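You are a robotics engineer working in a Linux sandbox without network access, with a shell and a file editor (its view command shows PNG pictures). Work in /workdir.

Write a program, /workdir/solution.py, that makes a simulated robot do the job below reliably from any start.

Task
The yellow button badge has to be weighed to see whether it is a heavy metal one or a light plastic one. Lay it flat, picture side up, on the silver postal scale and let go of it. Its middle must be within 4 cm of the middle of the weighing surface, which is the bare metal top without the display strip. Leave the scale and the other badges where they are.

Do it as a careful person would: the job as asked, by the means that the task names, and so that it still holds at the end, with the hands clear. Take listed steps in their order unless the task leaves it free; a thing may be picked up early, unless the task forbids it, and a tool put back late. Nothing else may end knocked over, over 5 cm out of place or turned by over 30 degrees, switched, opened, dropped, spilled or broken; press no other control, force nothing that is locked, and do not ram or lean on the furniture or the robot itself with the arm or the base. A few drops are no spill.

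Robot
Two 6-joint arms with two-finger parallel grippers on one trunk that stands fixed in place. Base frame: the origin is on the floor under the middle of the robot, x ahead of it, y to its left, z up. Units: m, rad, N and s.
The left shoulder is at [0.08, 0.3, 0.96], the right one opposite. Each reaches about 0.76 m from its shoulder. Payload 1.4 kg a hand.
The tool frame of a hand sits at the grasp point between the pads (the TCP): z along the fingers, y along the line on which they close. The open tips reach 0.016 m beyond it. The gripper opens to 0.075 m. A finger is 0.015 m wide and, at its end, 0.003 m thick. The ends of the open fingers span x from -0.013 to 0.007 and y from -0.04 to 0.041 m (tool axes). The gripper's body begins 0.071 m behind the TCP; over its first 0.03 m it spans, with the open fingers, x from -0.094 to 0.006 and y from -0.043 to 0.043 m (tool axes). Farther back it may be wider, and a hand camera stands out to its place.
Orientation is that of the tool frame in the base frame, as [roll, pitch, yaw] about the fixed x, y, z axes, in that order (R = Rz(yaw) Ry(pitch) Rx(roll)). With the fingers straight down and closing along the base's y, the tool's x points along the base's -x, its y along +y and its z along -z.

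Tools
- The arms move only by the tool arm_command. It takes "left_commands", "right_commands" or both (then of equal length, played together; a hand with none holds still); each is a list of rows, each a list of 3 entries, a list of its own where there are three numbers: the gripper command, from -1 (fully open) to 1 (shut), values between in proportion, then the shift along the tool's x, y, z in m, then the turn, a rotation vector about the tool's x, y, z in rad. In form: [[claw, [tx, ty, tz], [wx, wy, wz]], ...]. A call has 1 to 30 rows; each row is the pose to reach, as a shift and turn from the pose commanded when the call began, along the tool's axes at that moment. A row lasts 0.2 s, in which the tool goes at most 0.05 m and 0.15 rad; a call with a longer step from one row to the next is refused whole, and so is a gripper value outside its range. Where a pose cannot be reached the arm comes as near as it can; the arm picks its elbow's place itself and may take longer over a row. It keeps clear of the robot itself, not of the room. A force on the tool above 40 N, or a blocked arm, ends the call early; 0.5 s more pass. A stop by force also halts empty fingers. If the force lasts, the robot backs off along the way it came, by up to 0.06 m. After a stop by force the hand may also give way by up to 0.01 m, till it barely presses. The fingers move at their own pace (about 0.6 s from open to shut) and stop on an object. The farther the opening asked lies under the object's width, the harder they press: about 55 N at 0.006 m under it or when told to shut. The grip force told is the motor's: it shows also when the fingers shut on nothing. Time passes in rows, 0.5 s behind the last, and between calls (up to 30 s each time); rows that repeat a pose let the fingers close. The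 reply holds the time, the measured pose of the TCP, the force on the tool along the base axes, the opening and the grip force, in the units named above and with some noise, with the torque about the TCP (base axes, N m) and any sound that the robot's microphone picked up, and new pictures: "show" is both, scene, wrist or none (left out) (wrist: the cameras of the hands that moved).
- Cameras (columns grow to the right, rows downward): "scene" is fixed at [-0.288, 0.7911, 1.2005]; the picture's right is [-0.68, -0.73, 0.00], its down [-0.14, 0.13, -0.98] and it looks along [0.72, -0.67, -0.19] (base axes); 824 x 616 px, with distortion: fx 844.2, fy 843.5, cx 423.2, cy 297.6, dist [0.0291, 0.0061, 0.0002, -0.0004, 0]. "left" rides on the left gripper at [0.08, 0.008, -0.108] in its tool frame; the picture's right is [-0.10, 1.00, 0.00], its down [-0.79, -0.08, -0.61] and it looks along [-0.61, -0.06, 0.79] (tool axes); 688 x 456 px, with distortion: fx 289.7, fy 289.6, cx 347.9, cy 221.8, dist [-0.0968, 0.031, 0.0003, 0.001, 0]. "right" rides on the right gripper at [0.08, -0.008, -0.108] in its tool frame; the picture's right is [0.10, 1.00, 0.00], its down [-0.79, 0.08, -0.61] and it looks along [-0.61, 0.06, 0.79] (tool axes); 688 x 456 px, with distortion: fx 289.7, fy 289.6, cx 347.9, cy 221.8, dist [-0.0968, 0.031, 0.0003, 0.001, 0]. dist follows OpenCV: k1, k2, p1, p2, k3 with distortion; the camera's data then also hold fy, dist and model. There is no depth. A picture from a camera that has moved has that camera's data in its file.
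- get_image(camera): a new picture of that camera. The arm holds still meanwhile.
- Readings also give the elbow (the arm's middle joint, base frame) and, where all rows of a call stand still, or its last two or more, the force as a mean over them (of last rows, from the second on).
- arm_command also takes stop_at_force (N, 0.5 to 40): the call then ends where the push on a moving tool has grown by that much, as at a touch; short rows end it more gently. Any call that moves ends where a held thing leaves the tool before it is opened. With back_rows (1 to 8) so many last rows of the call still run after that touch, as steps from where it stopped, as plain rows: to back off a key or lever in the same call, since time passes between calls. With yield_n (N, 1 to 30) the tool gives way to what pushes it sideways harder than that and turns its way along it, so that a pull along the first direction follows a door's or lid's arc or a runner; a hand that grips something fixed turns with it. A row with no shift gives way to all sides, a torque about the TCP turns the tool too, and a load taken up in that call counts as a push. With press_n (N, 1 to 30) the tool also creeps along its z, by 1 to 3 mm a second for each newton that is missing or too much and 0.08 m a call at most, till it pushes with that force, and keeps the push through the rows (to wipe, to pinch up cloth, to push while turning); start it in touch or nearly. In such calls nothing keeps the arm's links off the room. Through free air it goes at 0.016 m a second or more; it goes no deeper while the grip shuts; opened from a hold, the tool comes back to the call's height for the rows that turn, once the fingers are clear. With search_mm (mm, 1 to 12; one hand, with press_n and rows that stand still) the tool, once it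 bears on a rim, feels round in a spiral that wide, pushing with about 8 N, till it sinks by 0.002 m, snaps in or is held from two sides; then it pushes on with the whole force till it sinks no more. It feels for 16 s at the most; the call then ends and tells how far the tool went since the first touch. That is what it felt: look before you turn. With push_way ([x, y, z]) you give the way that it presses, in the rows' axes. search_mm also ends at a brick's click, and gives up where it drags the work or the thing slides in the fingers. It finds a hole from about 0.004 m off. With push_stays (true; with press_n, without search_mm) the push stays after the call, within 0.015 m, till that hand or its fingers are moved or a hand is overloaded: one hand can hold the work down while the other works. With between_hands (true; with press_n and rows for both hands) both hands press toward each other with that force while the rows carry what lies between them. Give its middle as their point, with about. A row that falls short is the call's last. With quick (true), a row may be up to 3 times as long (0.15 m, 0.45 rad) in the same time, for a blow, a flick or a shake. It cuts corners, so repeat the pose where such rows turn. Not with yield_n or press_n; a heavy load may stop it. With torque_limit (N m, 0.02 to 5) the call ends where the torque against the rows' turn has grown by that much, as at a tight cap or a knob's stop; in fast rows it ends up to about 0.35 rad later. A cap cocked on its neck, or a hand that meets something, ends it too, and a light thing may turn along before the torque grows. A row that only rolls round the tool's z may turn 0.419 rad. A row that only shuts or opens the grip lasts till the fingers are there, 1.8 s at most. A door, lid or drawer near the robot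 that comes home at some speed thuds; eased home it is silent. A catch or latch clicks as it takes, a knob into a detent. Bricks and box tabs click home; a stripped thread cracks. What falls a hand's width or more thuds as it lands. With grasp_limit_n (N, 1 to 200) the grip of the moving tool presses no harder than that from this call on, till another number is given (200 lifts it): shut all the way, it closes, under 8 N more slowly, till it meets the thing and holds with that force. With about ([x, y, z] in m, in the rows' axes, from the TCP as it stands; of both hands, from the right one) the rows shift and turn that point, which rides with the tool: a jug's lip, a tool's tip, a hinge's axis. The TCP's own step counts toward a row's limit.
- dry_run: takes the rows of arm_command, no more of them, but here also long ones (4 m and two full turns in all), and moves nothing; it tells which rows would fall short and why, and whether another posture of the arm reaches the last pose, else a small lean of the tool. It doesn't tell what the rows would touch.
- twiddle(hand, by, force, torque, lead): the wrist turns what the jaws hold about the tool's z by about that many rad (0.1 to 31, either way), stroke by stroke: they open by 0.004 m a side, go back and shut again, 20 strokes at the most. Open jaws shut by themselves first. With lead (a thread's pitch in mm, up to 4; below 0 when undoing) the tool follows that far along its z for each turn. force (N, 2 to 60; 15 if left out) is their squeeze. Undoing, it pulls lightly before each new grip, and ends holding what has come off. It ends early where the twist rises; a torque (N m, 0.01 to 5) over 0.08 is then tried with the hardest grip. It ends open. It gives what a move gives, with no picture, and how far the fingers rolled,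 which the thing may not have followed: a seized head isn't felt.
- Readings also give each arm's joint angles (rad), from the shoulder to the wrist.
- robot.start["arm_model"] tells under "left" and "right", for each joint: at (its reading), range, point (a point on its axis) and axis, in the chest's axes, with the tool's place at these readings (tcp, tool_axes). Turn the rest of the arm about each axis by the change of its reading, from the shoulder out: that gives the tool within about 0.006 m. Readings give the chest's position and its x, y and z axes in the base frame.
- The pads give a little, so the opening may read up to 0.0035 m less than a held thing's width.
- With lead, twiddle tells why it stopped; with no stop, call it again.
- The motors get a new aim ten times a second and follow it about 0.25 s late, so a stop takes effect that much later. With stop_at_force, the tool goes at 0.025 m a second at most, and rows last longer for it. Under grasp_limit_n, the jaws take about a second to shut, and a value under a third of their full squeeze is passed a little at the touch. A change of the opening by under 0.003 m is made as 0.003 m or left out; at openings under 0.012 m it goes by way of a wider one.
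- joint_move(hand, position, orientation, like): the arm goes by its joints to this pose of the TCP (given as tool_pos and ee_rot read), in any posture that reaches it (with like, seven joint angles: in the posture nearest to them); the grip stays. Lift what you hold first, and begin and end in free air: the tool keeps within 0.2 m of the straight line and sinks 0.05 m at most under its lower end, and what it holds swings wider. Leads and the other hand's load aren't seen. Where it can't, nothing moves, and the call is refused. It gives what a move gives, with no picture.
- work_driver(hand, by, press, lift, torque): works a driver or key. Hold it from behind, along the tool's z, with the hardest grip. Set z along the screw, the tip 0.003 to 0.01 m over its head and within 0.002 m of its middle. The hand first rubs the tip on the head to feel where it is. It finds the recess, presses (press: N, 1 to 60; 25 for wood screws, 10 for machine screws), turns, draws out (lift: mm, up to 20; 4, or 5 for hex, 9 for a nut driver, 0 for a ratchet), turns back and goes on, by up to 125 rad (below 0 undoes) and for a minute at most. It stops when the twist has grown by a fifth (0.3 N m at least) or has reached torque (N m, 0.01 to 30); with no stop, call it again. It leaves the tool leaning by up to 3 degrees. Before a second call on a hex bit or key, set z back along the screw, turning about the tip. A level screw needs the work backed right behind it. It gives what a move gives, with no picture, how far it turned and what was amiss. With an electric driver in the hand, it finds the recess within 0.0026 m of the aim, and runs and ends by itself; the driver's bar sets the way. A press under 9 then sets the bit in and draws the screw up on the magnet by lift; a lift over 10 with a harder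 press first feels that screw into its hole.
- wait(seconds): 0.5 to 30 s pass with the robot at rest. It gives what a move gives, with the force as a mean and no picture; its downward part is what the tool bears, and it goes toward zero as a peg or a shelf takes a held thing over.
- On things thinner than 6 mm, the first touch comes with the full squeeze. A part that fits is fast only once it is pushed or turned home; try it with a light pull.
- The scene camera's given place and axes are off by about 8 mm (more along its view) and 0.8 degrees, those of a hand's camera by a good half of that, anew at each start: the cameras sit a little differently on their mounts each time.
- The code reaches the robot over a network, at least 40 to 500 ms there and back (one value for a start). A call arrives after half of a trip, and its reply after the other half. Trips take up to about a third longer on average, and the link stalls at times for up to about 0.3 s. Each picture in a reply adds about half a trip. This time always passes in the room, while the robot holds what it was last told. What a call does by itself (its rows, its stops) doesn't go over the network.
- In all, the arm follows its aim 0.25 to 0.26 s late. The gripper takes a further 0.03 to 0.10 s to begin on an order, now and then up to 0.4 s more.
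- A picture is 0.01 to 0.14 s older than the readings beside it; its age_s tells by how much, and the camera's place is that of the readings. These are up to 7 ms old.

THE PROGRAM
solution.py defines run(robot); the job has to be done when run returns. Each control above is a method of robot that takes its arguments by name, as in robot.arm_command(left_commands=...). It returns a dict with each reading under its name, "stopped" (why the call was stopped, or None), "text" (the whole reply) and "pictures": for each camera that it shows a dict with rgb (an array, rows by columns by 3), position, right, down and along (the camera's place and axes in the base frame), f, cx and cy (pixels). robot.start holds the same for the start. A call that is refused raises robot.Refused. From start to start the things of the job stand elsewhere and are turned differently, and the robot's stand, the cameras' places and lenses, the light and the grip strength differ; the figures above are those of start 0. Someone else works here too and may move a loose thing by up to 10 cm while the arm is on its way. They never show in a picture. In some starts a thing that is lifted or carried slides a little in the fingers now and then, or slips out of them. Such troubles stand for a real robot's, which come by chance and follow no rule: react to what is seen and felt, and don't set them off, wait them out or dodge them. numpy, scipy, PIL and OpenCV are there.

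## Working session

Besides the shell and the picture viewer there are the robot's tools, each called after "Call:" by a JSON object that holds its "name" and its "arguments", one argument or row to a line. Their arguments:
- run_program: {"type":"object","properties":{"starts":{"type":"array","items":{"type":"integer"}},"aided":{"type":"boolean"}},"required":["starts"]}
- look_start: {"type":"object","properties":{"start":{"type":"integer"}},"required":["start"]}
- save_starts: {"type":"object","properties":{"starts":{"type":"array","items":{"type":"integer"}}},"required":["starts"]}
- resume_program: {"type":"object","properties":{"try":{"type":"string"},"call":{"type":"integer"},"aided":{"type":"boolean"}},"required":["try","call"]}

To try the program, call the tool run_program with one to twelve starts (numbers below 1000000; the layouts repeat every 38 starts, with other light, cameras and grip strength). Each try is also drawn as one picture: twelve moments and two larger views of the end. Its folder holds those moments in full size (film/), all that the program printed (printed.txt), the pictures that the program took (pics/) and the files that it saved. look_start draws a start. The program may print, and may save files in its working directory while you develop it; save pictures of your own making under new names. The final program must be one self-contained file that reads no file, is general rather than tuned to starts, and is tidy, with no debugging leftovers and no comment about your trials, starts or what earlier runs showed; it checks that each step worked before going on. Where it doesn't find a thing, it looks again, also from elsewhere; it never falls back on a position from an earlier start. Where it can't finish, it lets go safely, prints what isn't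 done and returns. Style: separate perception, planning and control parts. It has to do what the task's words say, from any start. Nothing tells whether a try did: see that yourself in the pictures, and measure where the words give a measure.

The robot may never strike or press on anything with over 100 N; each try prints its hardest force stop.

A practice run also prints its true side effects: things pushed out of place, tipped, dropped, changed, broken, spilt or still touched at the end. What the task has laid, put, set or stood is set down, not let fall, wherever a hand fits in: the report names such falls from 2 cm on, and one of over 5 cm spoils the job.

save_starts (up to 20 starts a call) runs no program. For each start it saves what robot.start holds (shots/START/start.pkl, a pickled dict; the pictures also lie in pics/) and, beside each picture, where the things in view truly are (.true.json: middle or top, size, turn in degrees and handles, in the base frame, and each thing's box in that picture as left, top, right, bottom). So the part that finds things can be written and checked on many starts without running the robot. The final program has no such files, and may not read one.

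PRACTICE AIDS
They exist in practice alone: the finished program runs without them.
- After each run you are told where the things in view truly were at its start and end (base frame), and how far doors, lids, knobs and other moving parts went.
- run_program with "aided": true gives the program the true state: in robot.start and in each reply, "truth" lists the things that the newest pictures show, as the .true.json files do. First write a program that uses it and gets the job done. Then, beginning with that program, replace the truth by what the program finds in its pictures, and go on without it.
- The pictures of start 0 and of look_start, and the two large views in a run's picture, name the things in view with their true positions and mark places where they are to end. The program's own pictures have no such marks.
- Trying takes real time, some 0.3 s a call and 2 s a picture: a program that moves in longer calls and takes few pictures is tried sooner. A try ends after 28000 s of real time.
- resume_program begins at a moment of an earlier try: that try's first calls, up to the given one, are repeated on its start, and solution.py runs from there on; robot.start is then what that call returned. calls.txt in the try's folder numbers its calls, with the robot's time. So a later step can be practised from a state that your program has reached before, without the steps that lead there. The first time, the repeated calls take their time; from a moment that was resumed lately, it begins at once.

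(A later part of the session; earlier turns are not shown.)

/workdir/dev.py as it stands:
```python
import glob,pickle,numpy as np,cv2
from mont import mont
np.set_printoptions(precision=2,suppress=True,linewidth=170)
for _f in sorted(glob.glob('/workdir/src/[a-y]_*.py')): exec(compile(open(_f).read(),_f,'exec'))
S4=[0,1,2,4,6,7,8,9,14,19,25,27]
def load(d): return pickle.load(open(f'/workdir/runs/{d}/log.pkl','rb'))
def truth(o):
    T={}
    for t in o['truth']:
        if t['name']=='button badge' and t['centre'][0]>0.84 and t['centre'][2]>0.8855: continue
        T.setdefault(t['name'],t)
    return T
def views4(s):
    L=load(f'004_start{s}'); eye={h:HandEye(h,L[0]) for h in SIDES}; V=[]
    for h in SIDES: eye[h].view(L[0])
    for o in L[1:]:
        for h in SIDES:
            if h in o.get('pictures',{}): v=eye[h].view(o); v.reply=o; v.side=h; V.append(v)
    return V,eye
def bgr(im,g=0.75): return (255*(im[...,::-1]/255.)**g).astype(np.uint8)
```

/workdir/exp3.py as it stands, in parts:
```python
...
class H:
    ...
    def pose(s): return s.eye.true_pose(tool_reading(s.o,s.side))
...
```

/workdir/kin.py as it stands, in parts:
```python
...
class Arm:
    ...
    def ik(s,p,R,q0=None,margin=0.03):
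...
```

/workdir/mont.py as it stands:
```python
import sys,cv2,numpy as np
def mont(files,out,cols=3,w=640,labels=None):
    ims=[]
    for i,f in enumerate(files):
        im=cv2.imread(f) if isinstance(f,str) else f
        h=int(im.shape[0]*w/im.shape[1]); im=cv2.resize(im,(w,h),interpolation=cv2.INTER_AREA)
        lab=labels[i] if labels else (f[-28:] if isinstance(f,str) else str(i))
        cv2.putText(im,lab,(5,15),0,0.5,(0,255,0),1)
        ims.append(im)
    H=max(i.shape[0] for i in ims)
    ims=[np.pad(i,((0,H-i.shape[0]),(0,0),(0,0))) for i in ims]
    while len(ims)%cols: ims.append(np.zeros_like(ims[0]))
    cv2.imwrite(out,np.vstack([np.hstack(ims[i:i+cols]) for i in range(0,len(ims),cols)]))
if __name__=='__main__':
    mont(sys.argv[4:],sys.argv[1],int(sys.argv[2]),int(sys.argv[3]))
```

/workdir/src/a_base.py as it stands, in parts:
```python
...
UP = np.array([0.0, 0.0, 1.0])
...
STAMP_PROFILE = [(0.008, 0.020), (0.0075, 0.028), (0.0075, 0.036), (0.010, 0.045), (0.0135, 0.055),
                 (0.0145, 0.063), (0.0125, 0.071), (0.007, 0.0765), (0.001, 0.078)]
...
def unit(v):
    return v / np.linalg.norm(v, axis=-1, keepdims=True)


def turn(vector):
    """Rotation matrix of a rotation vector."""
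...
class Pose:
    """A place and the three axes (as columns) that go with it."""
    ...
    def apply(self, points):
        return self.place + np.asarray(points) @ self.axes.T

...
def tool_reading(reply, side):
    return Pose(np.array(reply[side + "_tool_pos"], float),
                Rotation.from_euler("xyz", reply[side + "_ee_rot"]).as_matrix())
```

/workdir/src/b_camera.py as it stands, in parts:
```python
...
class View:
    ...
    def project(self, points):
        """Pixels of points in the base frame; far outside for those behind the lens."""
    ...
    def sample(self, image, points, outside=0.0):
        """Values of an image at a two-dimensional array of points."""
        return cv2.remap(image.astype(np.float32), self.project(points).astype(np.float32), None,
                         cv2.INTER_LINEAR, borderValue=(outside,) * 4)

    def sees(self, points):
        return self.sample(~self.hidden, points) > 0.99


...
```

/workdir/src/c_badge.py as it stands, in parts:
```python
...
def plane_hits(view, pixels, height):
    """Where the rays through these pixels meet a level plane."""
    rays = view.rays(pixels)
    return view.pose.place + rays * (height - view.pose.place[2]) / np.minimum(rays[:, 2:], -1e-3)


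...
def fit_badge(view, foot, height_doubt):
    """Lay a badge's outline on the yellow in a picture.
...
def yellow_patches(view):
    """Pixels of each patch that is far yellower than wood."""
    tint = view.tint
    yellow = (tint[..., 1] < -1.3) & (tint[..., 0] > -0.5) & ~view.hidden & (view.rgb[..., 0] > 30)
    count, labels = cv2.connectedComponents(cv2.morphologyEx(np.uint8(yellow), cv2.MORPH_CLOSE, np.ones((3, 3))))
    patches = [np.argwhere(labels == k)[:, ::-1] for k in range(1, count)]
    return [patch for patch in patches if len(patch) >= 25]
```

```bash
cd /workdir && head -9 runs/005_start8/printed.txt | cut -c1-150; head -9 runs/005_start19/printed.txt | cut -c1-150; cat > t14.py <<'E'
from dev import *
ims=[]
for s in (8,19):
    L=load(f'005_start{s}')
    for o in L[1:]:
        if o.get('tag') in('more','close','lift','carry') :
            ims.append(bgr(o['pictures']['left']['rgb'])[60:300,180:520])
    print([o for o in L if o.get('tag')=='up'][0]['text'].split('chest')[0][-700:])
mont(ims,'tmp/a.png',4,480)
E
python3 t14.py
```

```text
hover z 99.0 err [1.7 2.7 9. ] [ 0.2 -0.8  0.3] F [-5.4  1.3  1.3] w 0.0749 0.1  
hover z 54.5 err [ 0.8  1.3 -5.5] [0.2 0.2 0. ] F [-2.6  0.1  0.5] w 0.0749 0.1  
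r 0.5680316892568583 tilt 47.321140045583526 seen [ 1.9 -5.3  4.8] 0.7424242424242424
above z 33.9 err [-1.  -0.1 -1. ] [ 0.2  0.5 -0.6] F [-4.3  1.5 -0.2] w 0.0581 0.0  
seen [ 2.9 -8.3  4.2] 0.7272727272727273
fine z 22.6 err [-0.7 -1.   2.4] [-0.2 -0.2 -0.1] F [-3.8  2.5 -0.3] w 0.0581 0.0  
fine z 21.9 err [ 0.8 -1.   1.6] [-0.3 -0.3  0.1] F [-0.6  0.5  0.9] w 0.0581 0.1  
fine z 20.3 err [ 0.4 -0.9  0.1] [-0.2 -0.1  0.1] F [-2.3  1.7  0.2] w 0.0581 0.1  
seen [ 2.8 -7.6  4.9] 0.6666666666666666
hover z 95.1 err [ 3.5 -0.7  5.1] [ 0.5 -0.8  0.5] F [-0.5  0.   0.6] w 0.075 0.0  
hover z 61.8 err [ 0.4 -1.7  1.8] [-0.1 -0.2  0. ] F [ 0.1 -1.3  1.8] w 0.075 0.1  
r 0.4210961885365385 tilt 25.0 seen [-2.   0.3  1.1] 0.7903225806451613
above z 28.0 err [-4.3  0.5 -3.1] [-0.2  1.  -0.2] F [-2.5 -0.6 -1.3] w 0.058 0.2  
seen [-0.3  0.7 -0.3] 0.7580645161290323
fine z 17.5 err [1.4 0.  1.8] [ 0.3 -0.5  0.1] F [-1.1  0.   1.6] w 0.058 0.1  
fine z 15.3 err [ 1.4  0.3 -0.4] [-0.2 -0.3 -0.2] F [-1.6 -1.2  0.9] w 0.058 0.1  
fine z 15.3 err [ 1.2 -0.1 -0.4] [-0.1 -0.2 -0.2] F [-1.9 -0.7  1.5] w 0.058 0.1  
seen [ 0.9 -0.8 -2. ] 0.7258064516129032
: [-3.8, 2.0, 0.4]
left_wrist_torque: [-0.01, -0.06, 0.04]
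left_grip_width: 0.0567
left_gripper_force: 0.1
left_joint angles: [0.557, 1.157, 0.0, 0.316, 0.773, 1.587, 0.019]
left_elbow: [0.282, 0.1619, 1.0662]
left hand out of reach, approached as far as the arm can: row 1 (row 1: the arm is stretched; short by 0.012 m and 0.0 rad)
right_tool_pos: [0.3972, -0.2996, 0.8846]
right_ee_rot: [-3.135, 0.0, -3.131]
right_force: [0.7, 0.4, -0.3]
right_wrist_torque: [0.0, 0.02, 0.0]
right_grip_width: 0.0749
right_gripper_force: 0.0
right_joint angles: [0.005, 0.468, 0.0, 1.628, 1.045, 1.578, -0.005]
right_elbow: [0.1989, -0.2991, 1.196]
left joints allow a turn about the tool's z of: [2.094, -2.094]

7]
left_wrist_torque: [0.02, 0.03, 0.05]
left_grip_width: 0.0562
left_gripper_force: 0.1
left_joint angles: [0.422, 1.012, 0.0, 0.36, 1.321, 1.614, -0.035]
left_elbow: [0.2831, 0.2, 1.1]
left hand out of reach, approached as far as the arm can: row 2 (row 2: the arm can't take that pose from this posture; short by 0.024 m and 0.0 rad)
right_tool_pos: [0.394, -0.3, 0.8856]
right_ee_rot: [-3.137, -0.01, -3.135]
right_force: [-0.7, 0.4, 0.3]
right_wrist_torque: [0.01, 0.0, 0.02]
right_grip_width: 0.075
right_gripper_force: 0.1
right_joint angles: [0.003, 0.464, 0.0, 1.63, 1.058, 1.576, -0.003]
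right_elbow: [0.198, -0.3001, 1.1959]
left joints allow a turn about the tool's z of: [2.094, -2.094]
```

View /workdir/tmp/a.png

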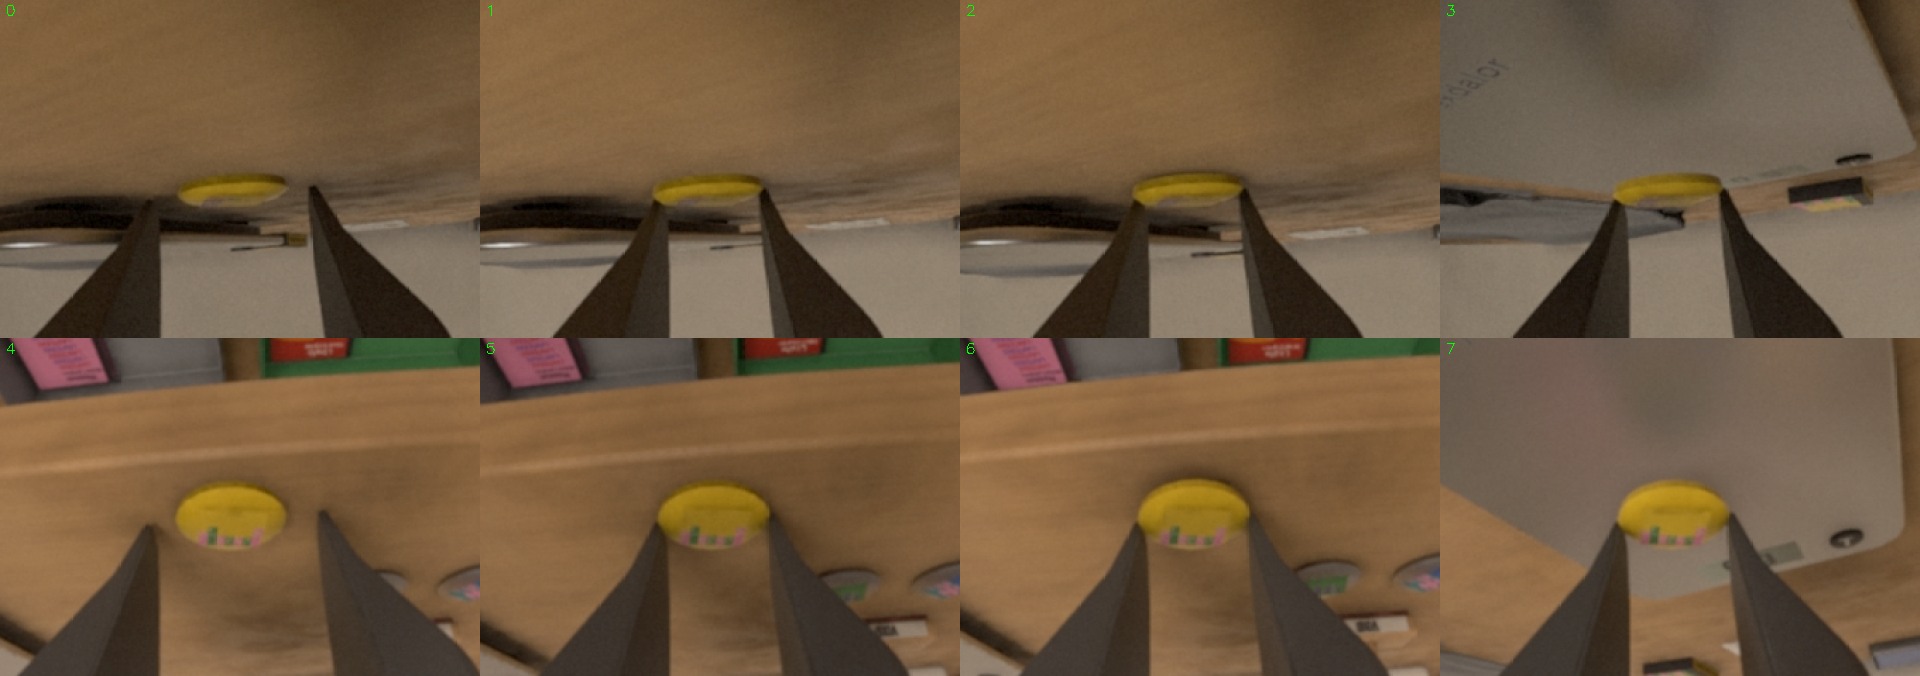

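```bash
cd /workdir
cat > t15.py <<'E'
from dev import *
import kin,sys
def track(L,side):
    A=kin.Arm(L[0],side); C=tool_reading(L[0],side); prev=np.array(L[0][side+'_joint angles'])[A.idx]; qc=prev.copy()
    for o in L[1:]:
        if o['args'][0]!=side: continue
        if o['stopped'] or 'reach' in o['text']: break
        r=o['args'][1][-1]; C=Pose(C.apply(r[1]),C.axes@turn(r[2]))
        q=np.array(o[side+'_joint angles'])[A.idx]; q1,ok=A.ik(C.place,C.axes,q,0)
        print(f"{o.get('tag',''):6s} dcmd",1e3*(q1-qc),' dq',1e3*(q-prev),' lag',1e3*(q1-q),ok); prev=q; qc=q1
np.set_printoptions(formatter={'float':lambda x:f'{x:5.0f}'})
for s in (8,19): track(load(f'005_start{s}'),'left'); print()
E
python3 t15.py
```

```text
       dcmd [    1   -40  -303   343     0     1]  dq [    0   -28  -291   335     0     0]  lag [    1   -12   -12     8     0     1] True
       dcmd [ -377  -402   -45   -21   -98  -232]  dq [ -377  -412   -54   -12   -93  -232]  lag [    2    -2    -2    -1    -5     1] True
       dcmd [  395     7     9   -12   146   263]  dq [  395    -3    12    -9   133   260]  lag [    1     9    -5    -4     9     4] True
       dcmd [  433    17    -5     0    40    85]  dq [  433    16     5    -7    40    89]  lag [    1    10   -15     3     9     1] True
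hover  dcmd [  -47   301   303 -1011   -54   -97]  dq [  -47   291   290 -1000   -45   -96]  lag [    1    20    -2    -8    -1    -1] True
hover  dcmd [    2   108    -1   -96   -10     4]  dq [    0   115     9  -107    -9     0]  lag [    4    12   -13     3    -1     3] True
above  dcmd [   12   124  -106   -24    12    12]  dq [   12   128  -112   -12     3     5]  lag [    4     9    -7    -9     7    10] True
fine   dcmd [    5    40    -1   -48     8     8]  dq [    7    33     0   -47     9    10]  lag [    2    15    -8   -10     7     8] True
fine   dcmd [   -1     6    -2     1     2    -2]  dq [   -2     3     0    -9    -2     0]  lag [    3    18   -10    -0    10     5] True
fine   dcmd [   -1     2    -1     6     0    -3]  dq [    0     4     0     2     2     0]  lag [    2    16   -11     4     9     2] True
       dcmd [    0     0     0     0     0     0]  dq [    0     0     0     0     0     0]  lag [    2    16   -11     4     9     2] True
step   dcmd [   -0     5     9   -14    -0    -0]  dq [    0     5     0    -7     0     0]  lag [    2    15    -2    -2     9     2] True
step   dcmd [   -0     5     9   -14    -0    -0]  dq [   -2     7     5   -14     0     0]  lag [    4    13     2    -2     9     2] True
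step   dcmd [   -0     5     9   -13    -0    -0]  dq [    2     4     2    -9     0     0]  lag [    2    14     8    -6     9     2] True
step   dcmd [   -0     5     8   -13    -0    -0]  dq [    0     5    14   -15     0     0]  lag [    2    14     3    -5     9     2] True
step   dcmd [   -0     5     8   -13    -0    -0]  dq [    0     2     3   -13     0     0]  lag [    2    17     8    -5     9     2] True
more   dcmd [   -0     5     5   -10    -0     0]  dq [    0     1     2    -7     2     0]  lag [    2    21    11    -8     7     2] True
close  dcmd [   -0    -0     0    -0     0    -0]  dq [   -2     0     4    -8    -2     0]  lag [    4    21     7    -0     9     2] True
lift   dcmd [    0   -24   -44    68     0     0]  dq [    0    -1   -23    54     0     0]  lag [    4    -3   -14    14     9     2] True
lift2  dcmd [   -2   -36   -70   110    -7    -4]  dq [    0   -21   -73   117     0     0]  lag [    2   -17   -10     6     2    -1] True
carry  dcmd [  134   535  -962   409   -16   -15]  dq [  135   518  -979   419    -9   -12]  lag [    1    -1     7    -3    -5    -4] True

       dcmd [    1   -38  -305   346     1     0]  dq [    2   -33  -283   333     2     3]  lag [   -1    -5   -22    13    -1    -3] True
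       dcmd [  632  -287  -192   102   -38   671]  dq [  634  -286  -214   114   -40   669]  lag [   -3    -6     0     1     2    -0] True
       dcmd [  372   -32    62   -51   112   266]  dq [  370   -35    62   -49   110   263]  lag [   -2    -3     0    -1     4     3] True
       dcmd [  440    -4    11   -14    35    98]  dq [  439   -23    32   -16    35    98]  lag [   -0    16   -21     1     4     3] True
hover  dcmd [ -474    73   414  -508   -56   -89]  dq [ -471    77   396  -509   -44   -84]  lag [   -4    12    -2     2    -8    -2] True
hover  dcmd [   -5    93    21   -86    -8   -10]  dq [   -3    91    16   -82    -7    -5]  lag [   -6    14     2    -2    -9    -7] True
above  dcmd [   -6   101    -8   -94    -4    -7]  dq [   -9   103     0   -86    -7   -12]  lag [   -3    12    -5   -10    -5    -2] True
fine   dcmd [   -3    37     1   -54    -8    -1]  dq [   -2    33     2   -59    -3     0]  lag [   -3    17    -6    -5   -10    -3] True
fine   dcmd [   -2     3     1     4    -6    -2]  dq [   -3     5     0    -2   -11    -5]  lag [   -3    15    -6     1    -5    -1] True
fine   dcmd [    3    -1    -2     8     5     4]  dq [    2     0     0     2     2     0]  lag [   -2    15    -8     7    -2     3] True
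       dcmd [    0     0     0     0     0     0]  dq [    0     0     0     0     0     0]  lag [   -2    15    -8     7    -2     3] True
step   dcmd [    0     3    12   -15     0     0]  dq [    0     2     5    -9     0     0]  lag [   -2    16    -1     2    -2     4] True
step   dcmd [    0     4    11   -15     0     0]  dq [    0     3    12   -12     0     0]  lag [   -2    17    -2    -1    -2     4] True
step   dcmd [    0     4    11   -15     0     0]  dq [    0     6    10   -16     0     0]  lag [   -2    15    -1    -0    -2     4] True
step   dcmd [    0     4    11   -15     0     0]  dq [    0     1    11   -14     0     0]  lag [   -2    18    -1    -1    -2     4] True
step   dcmd [    0     4    11   -15     0     0]  dq [    0     2     5    -7     0     0]  lag [   -2    20     4    -9    -2     4] True
step   dcmd [    0     5    10   -15    -0     0]  dq [    0     0     0    -2     0     0]  lag [   -2    25    14   -21    -2     4] True
more   dcmd [    0     4     7   -11     0     0]  dq [    0     0     2    -1     0     0]  lag [   -2    28    19   -31    -2     4] True
close  dcmd [    0     0    -0     0     0     0]  dq [    0     0     5    -9    10     0]  lag [   -2    28    14   -22   -12     4] True
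lift   dcmd [   -1   -21   -53    74    -0    -1]  dq [    0     2   -35    47    -7     0]  lag [   -3     6    -4     5    -5     3] True
lift2  dcmd [    4   -23   -72    91     1     5]  dq [    0   -11   -61    87    -1     5]  lag [    2    -7   -15     9    -3     3] True
carry  dcmd [  427   551  -941   369     4   -10]  dq [  425   535  -951   376     1    -5]  lag [    4    10    -5     1    -0    -2] True
```

```bash
cd /workdir && python3 - <<'E'
import pickle,numpy as np
np.set_printoptions(precision=4,suppress=True,linewidth=170)
for s in (0,5):
  S=pickle.load(open(f'shots/{s}/start.pkl','rb'))
  m=S['arm_model']['left']
  for k in m: print(k,np.array(m[k]).tolist())
  print(S['left_tool_pos'],S['left_ee_rot'])
from dev import *
for s in (1,2,4,9):
    L=load(f'004_start{s}')
    for o in L[5:]:
        T=truth(o); print(s,np.array(o['left_tool_pos'])*1e3,T.get('button badge',{}).get('centre'),end='\n')
    print({k:v.get('centre') for k,v in truth(L[7]).items() if k in('postal scale','rubber stamp')})
E
```

```text
at [-0.00471, 0.466, 0.0, 1.627, 1.04388, 1.56399, -0.00576]
range [[-2.58309, 3.01942], [-1.53589, 2.05949], [0.0, 0.0], [0.03491, 3.05433], [-1.53589, 1.53589], [0.03491, 3.10669], [-2.05949, 2.05949]]
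point [[0.06, 0.3, -0.0409], [0.08, 0.3001, 0.0], [0.08, 0.3001, 0.0], [0.1986, 0.3006, 0.2359], [0.4409, 0.3017, 0.1656], [0.4807, 0.302, 0.0918], [0.4414, 0.3015, 0.0563]]
axis [[0.0, 0.0, -1.0], [-0.0047, 1.0, 0.0], [0.0, 0.0, 0.0], [-0.0047, 1.0, 0.0], [-0.0047, 1.0, 0.0], [1.0, 0.0047, 0.0047], [-0.0047, 0.0068, 1.0]]
slides [False, False, False, False, False, False, False]
tcp [0.398, 0.3007, -0.0749]
tool_axes [[-1.0, 0.0011, -0.0047], [0.0011, 1.0, -0.0068], [0.0047, -0.0068, -1.0]]
[0.398, 0.3009, 0.8851] [-3.135, 0.005, 3.14]
at [-0.89029, 0.47333, 0.0, 1.63276, 1.03934, 1.58301, -0.8889]
range [[-2.58309, 3.01942], [-1.53589, 2.05949], [0.0, 0.0], [0.03491, 3.05433], [-1.53589, 1.53589], [0.03491, 3.10669], [-2.05949, 2.05949]]
point [[0.06, 0.3, -0.0409], [0.0726, 0.3155, 0.0], [0.0726, 0.3155, 0.0], [0.1483, 0.4091, 0.235], [0.3001, 0.5967, 0.1616], [0.3248, 0.6271, 0.0875], [0.2995, 0.5966, 0.0523]]
axis [[0.0, 0.0, -1.0], [-0.7773, 0.6291, 0.0], [0.0, 0.0, 0.0], [-0.7773, 0.6291, 0.0], [-0.7773, 0.6291, 0.0], [0.6291, 0.7773, -0.0039], [0.012, -0.0047, 0.9999]]
slides [False, False, False, False, False, False, False]
tcp [0.2539, 0.5972, -0.0781]
tool_axes [[-0.9999, -0.0015, 0.012], [-0.0015, 1.0, 0.0047], [-0.012, 0.0047, -0.9999]]
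[0.2538, 0.597, 0.8819] [3.136, -0.012, -3.14]
1 [ 416.9  432.  1130. ] [0.497, 0.185, 0.883]
1 [ 421.2  298.4 1112.6] [0.497, 0.185, 0.883]
1 [ 421.3  133.5 1122.9] [0.497, 0.185, 0.883]
1 [420.6 204.4 998.7] [0.497, 0.185, 0.883]
1 [457.3 196.4 954.9] [0.497, 0.185, 0.883]
1 [479.8 188.8 922.5] [0.512, 0.131, 0.883]
{'postal scale': [0.57, -0.119, 0.889], 'rubber stamp': [0.62, 0.201, 0.919]}
2 [ 414.5  429.1 1123. ] [0.552, 0.22, 0.883]
2 [ 421.2  300.9 1120.5] [0.552, 0.22, 0.883]
2 [ 423.8  130.6 1123.2] [0.552, 0.22, 0.883]
2 [ 469.7  233.3 1007. ] [0.552, 0.22, 0.883]
2 [508.7 226.7 944.9] [0.552, 0.22, 0.883]
2 [537.  222.2 924.7] [0.618, 0.192, 0.883]
{'postal scale': [0.57, 0.067, 0.889], 'rubber stamp': [0.62, 0.387, 0.919]}
4 [ 415.3  429.6 1126.6] [0.678, -0.012, 0.883]
4 [ 420.4  298.1 1118.1] [0.678, -0.012, 0.883]
4 [ 421.1  133.5 1124.3] [0.678, -0.012, 0.883]
4 [ 566.9   45.7 1003.2] [0.678, -0.012, 0.883]
4 [602.   26.4 944.9] [0.678, -0.012, 0.883]
4 [629.2  12.2 927.7] [0.748, -0.019, 0.883]
{'postal scale': [0.664, -0.15, 0.889], 'rubber stamp': [0.714, 0.17, 0.919]}
9 [ 415.1  430.4 1124.4] [0.597, 0.058, 0.883]
9 [ 421.2  299.6 1118.8] [0.597, 0.058, 0.883]
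9 [ 421.7  131.  1122.1] [0.597, 0.058, 0.883]
9 [ 523.6   90.9 1003.9] [0.597, 0.058, 0.883]
9 [555.5  77.4 945. ] [0.597, 0.058, 0.883]
9 [584.2  63.5 927.7] [0.523, 0.068, 0.883]
{'postal scale': [0.527, -0.15, 0.889], 'rubber stamp': [0.577, 0.17, 0.919]}
```

```bash
cd /workdir
cat > t16.py <<'E'
from dev import *
xs=np.arange(0.36,0.90,0.004); ys=np.arange(-0.42,0.66,0.004)
G=np.stack(np.meshgrid(xs,ys,indexing='ij'),-1)
ims=[]
for s in S4[:12]:
    V,eye=views4(s); V=V[:5]
    P=np.dstack([G,np.full(G.shape[:2],0.883)])
    row=[]
    D=[];W=[]
    for v in V:
        t=v.sample(v.tint,P); seen=v.sees(P)
        k=seen&(t[...,1]<-0.6)&(P[...,0]>0.5)&(P[...,0]<0.8)
        wood=np.median(t[k],0)
        d=(t-wood); D.append(np.where(seen[...,None],d,np.nan))
    D=np.array(D)
    dist=np.hypot(D[...,0]/0.5,D[...,1])
    import warnings; warnings.simplefilter('ignore')
    a=np.nan_to_num(np.nanmin(dist,0),nan=-1); b=np.nan_to_num(np.nanmedian(dist,0),nan=-1)
    for m in (a,b):
        im=cv2.applyColorMap(np.uint8(np.clip(m/0.5,0,1)*255),cv2.COLORMAP_JET); im[m<0]=0
        ims.append(im[::-1,::-1].copy())
mont(ims,'tmp/a.png',4,480)
E
python3 t16.py
```

```text
(no output)
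```

View /workdir/tmp/a.png

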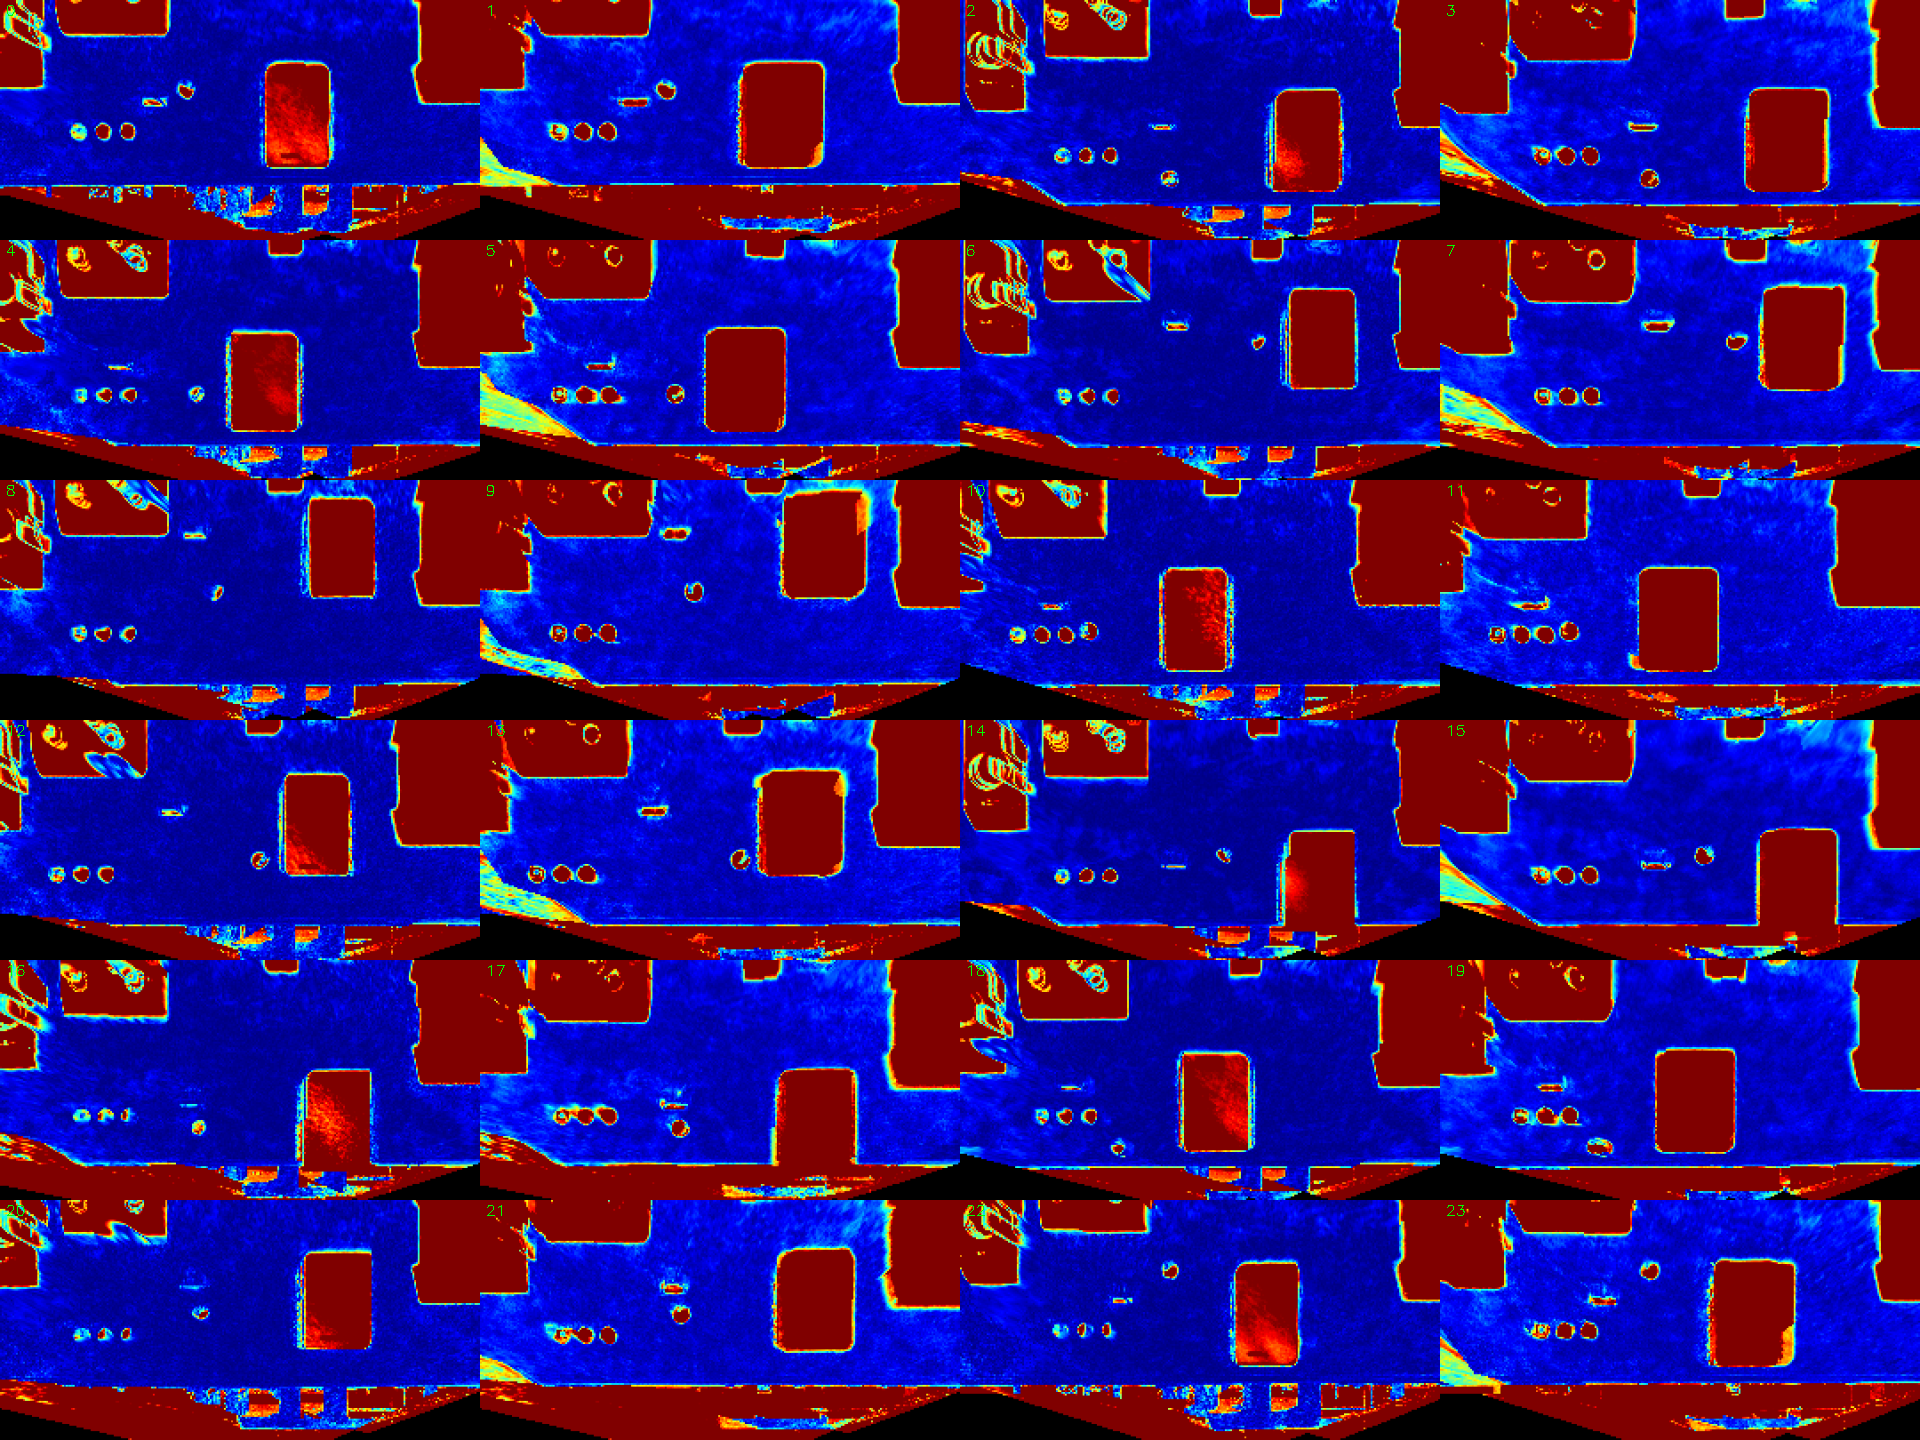

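```bash
cd /workdir && cat > t17.py <<'E'
from dev import *
ims=[]
for s,idx in [(0,[1,2,3,5]),(14,[1,2,3,5]),(25,[1,2,3,5]),(27,[1,2,3,5]),(9,[1,2,3,4])]:
    V,eye=views4(s)
    for i in idx:
        v=V[i]; T=truth(V[3].reply)
        b=np.array(T['button badge']['centre'])-[0,0,.003]; st=np.array(T['rubber stamp']['centre'])*[1,1,0]+[0,0,.88]
        for p in yellow_patches(v):
            c=plane_hits(v,p,0.883).mean(0)
            if np.linalg.norm(c-b)<0.03:
                f,m=fit_badge(v,c-[0,0,.003],0.05); r=unit(f-v.pose.place); d=b-v.pose.place; v.pose.place+=d-r*(d@r); break
        c0=v.project(st+[0,0,.035]); k=0.12*290/np.linalg.norm(st-v.pose.place); n=int(k); z=400/n
        im=cv2.resize(cv2.getRectSubPix(bgr(v.rgb),(n,n),tuple(map(float,c0))),(400,400),interpolation=cv2.INTER_CUBIC)
        u=unit(np.cross(UP,st-v.pose.place))
        pts=[st+h*UP+sg*r*u for r,h in STAMP_PROFILE for sg in(-1,1)]+[st+[a*.016,b_*.031,h] for a in(-1,1) for b_ in(-1,1) for h in(0,.02)]
        for q in v.project(np.array(pts)): cv2.circle(im,tuple(np.round((q-c0)*z+199.5).astype(int)),2,(255,0,0),-1)
        ims.append(im[::-1,::-1].copy())
mont(ims,'tmp/a.png',4,330)
E
python3 t17.py
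```

```text
(no output)
```

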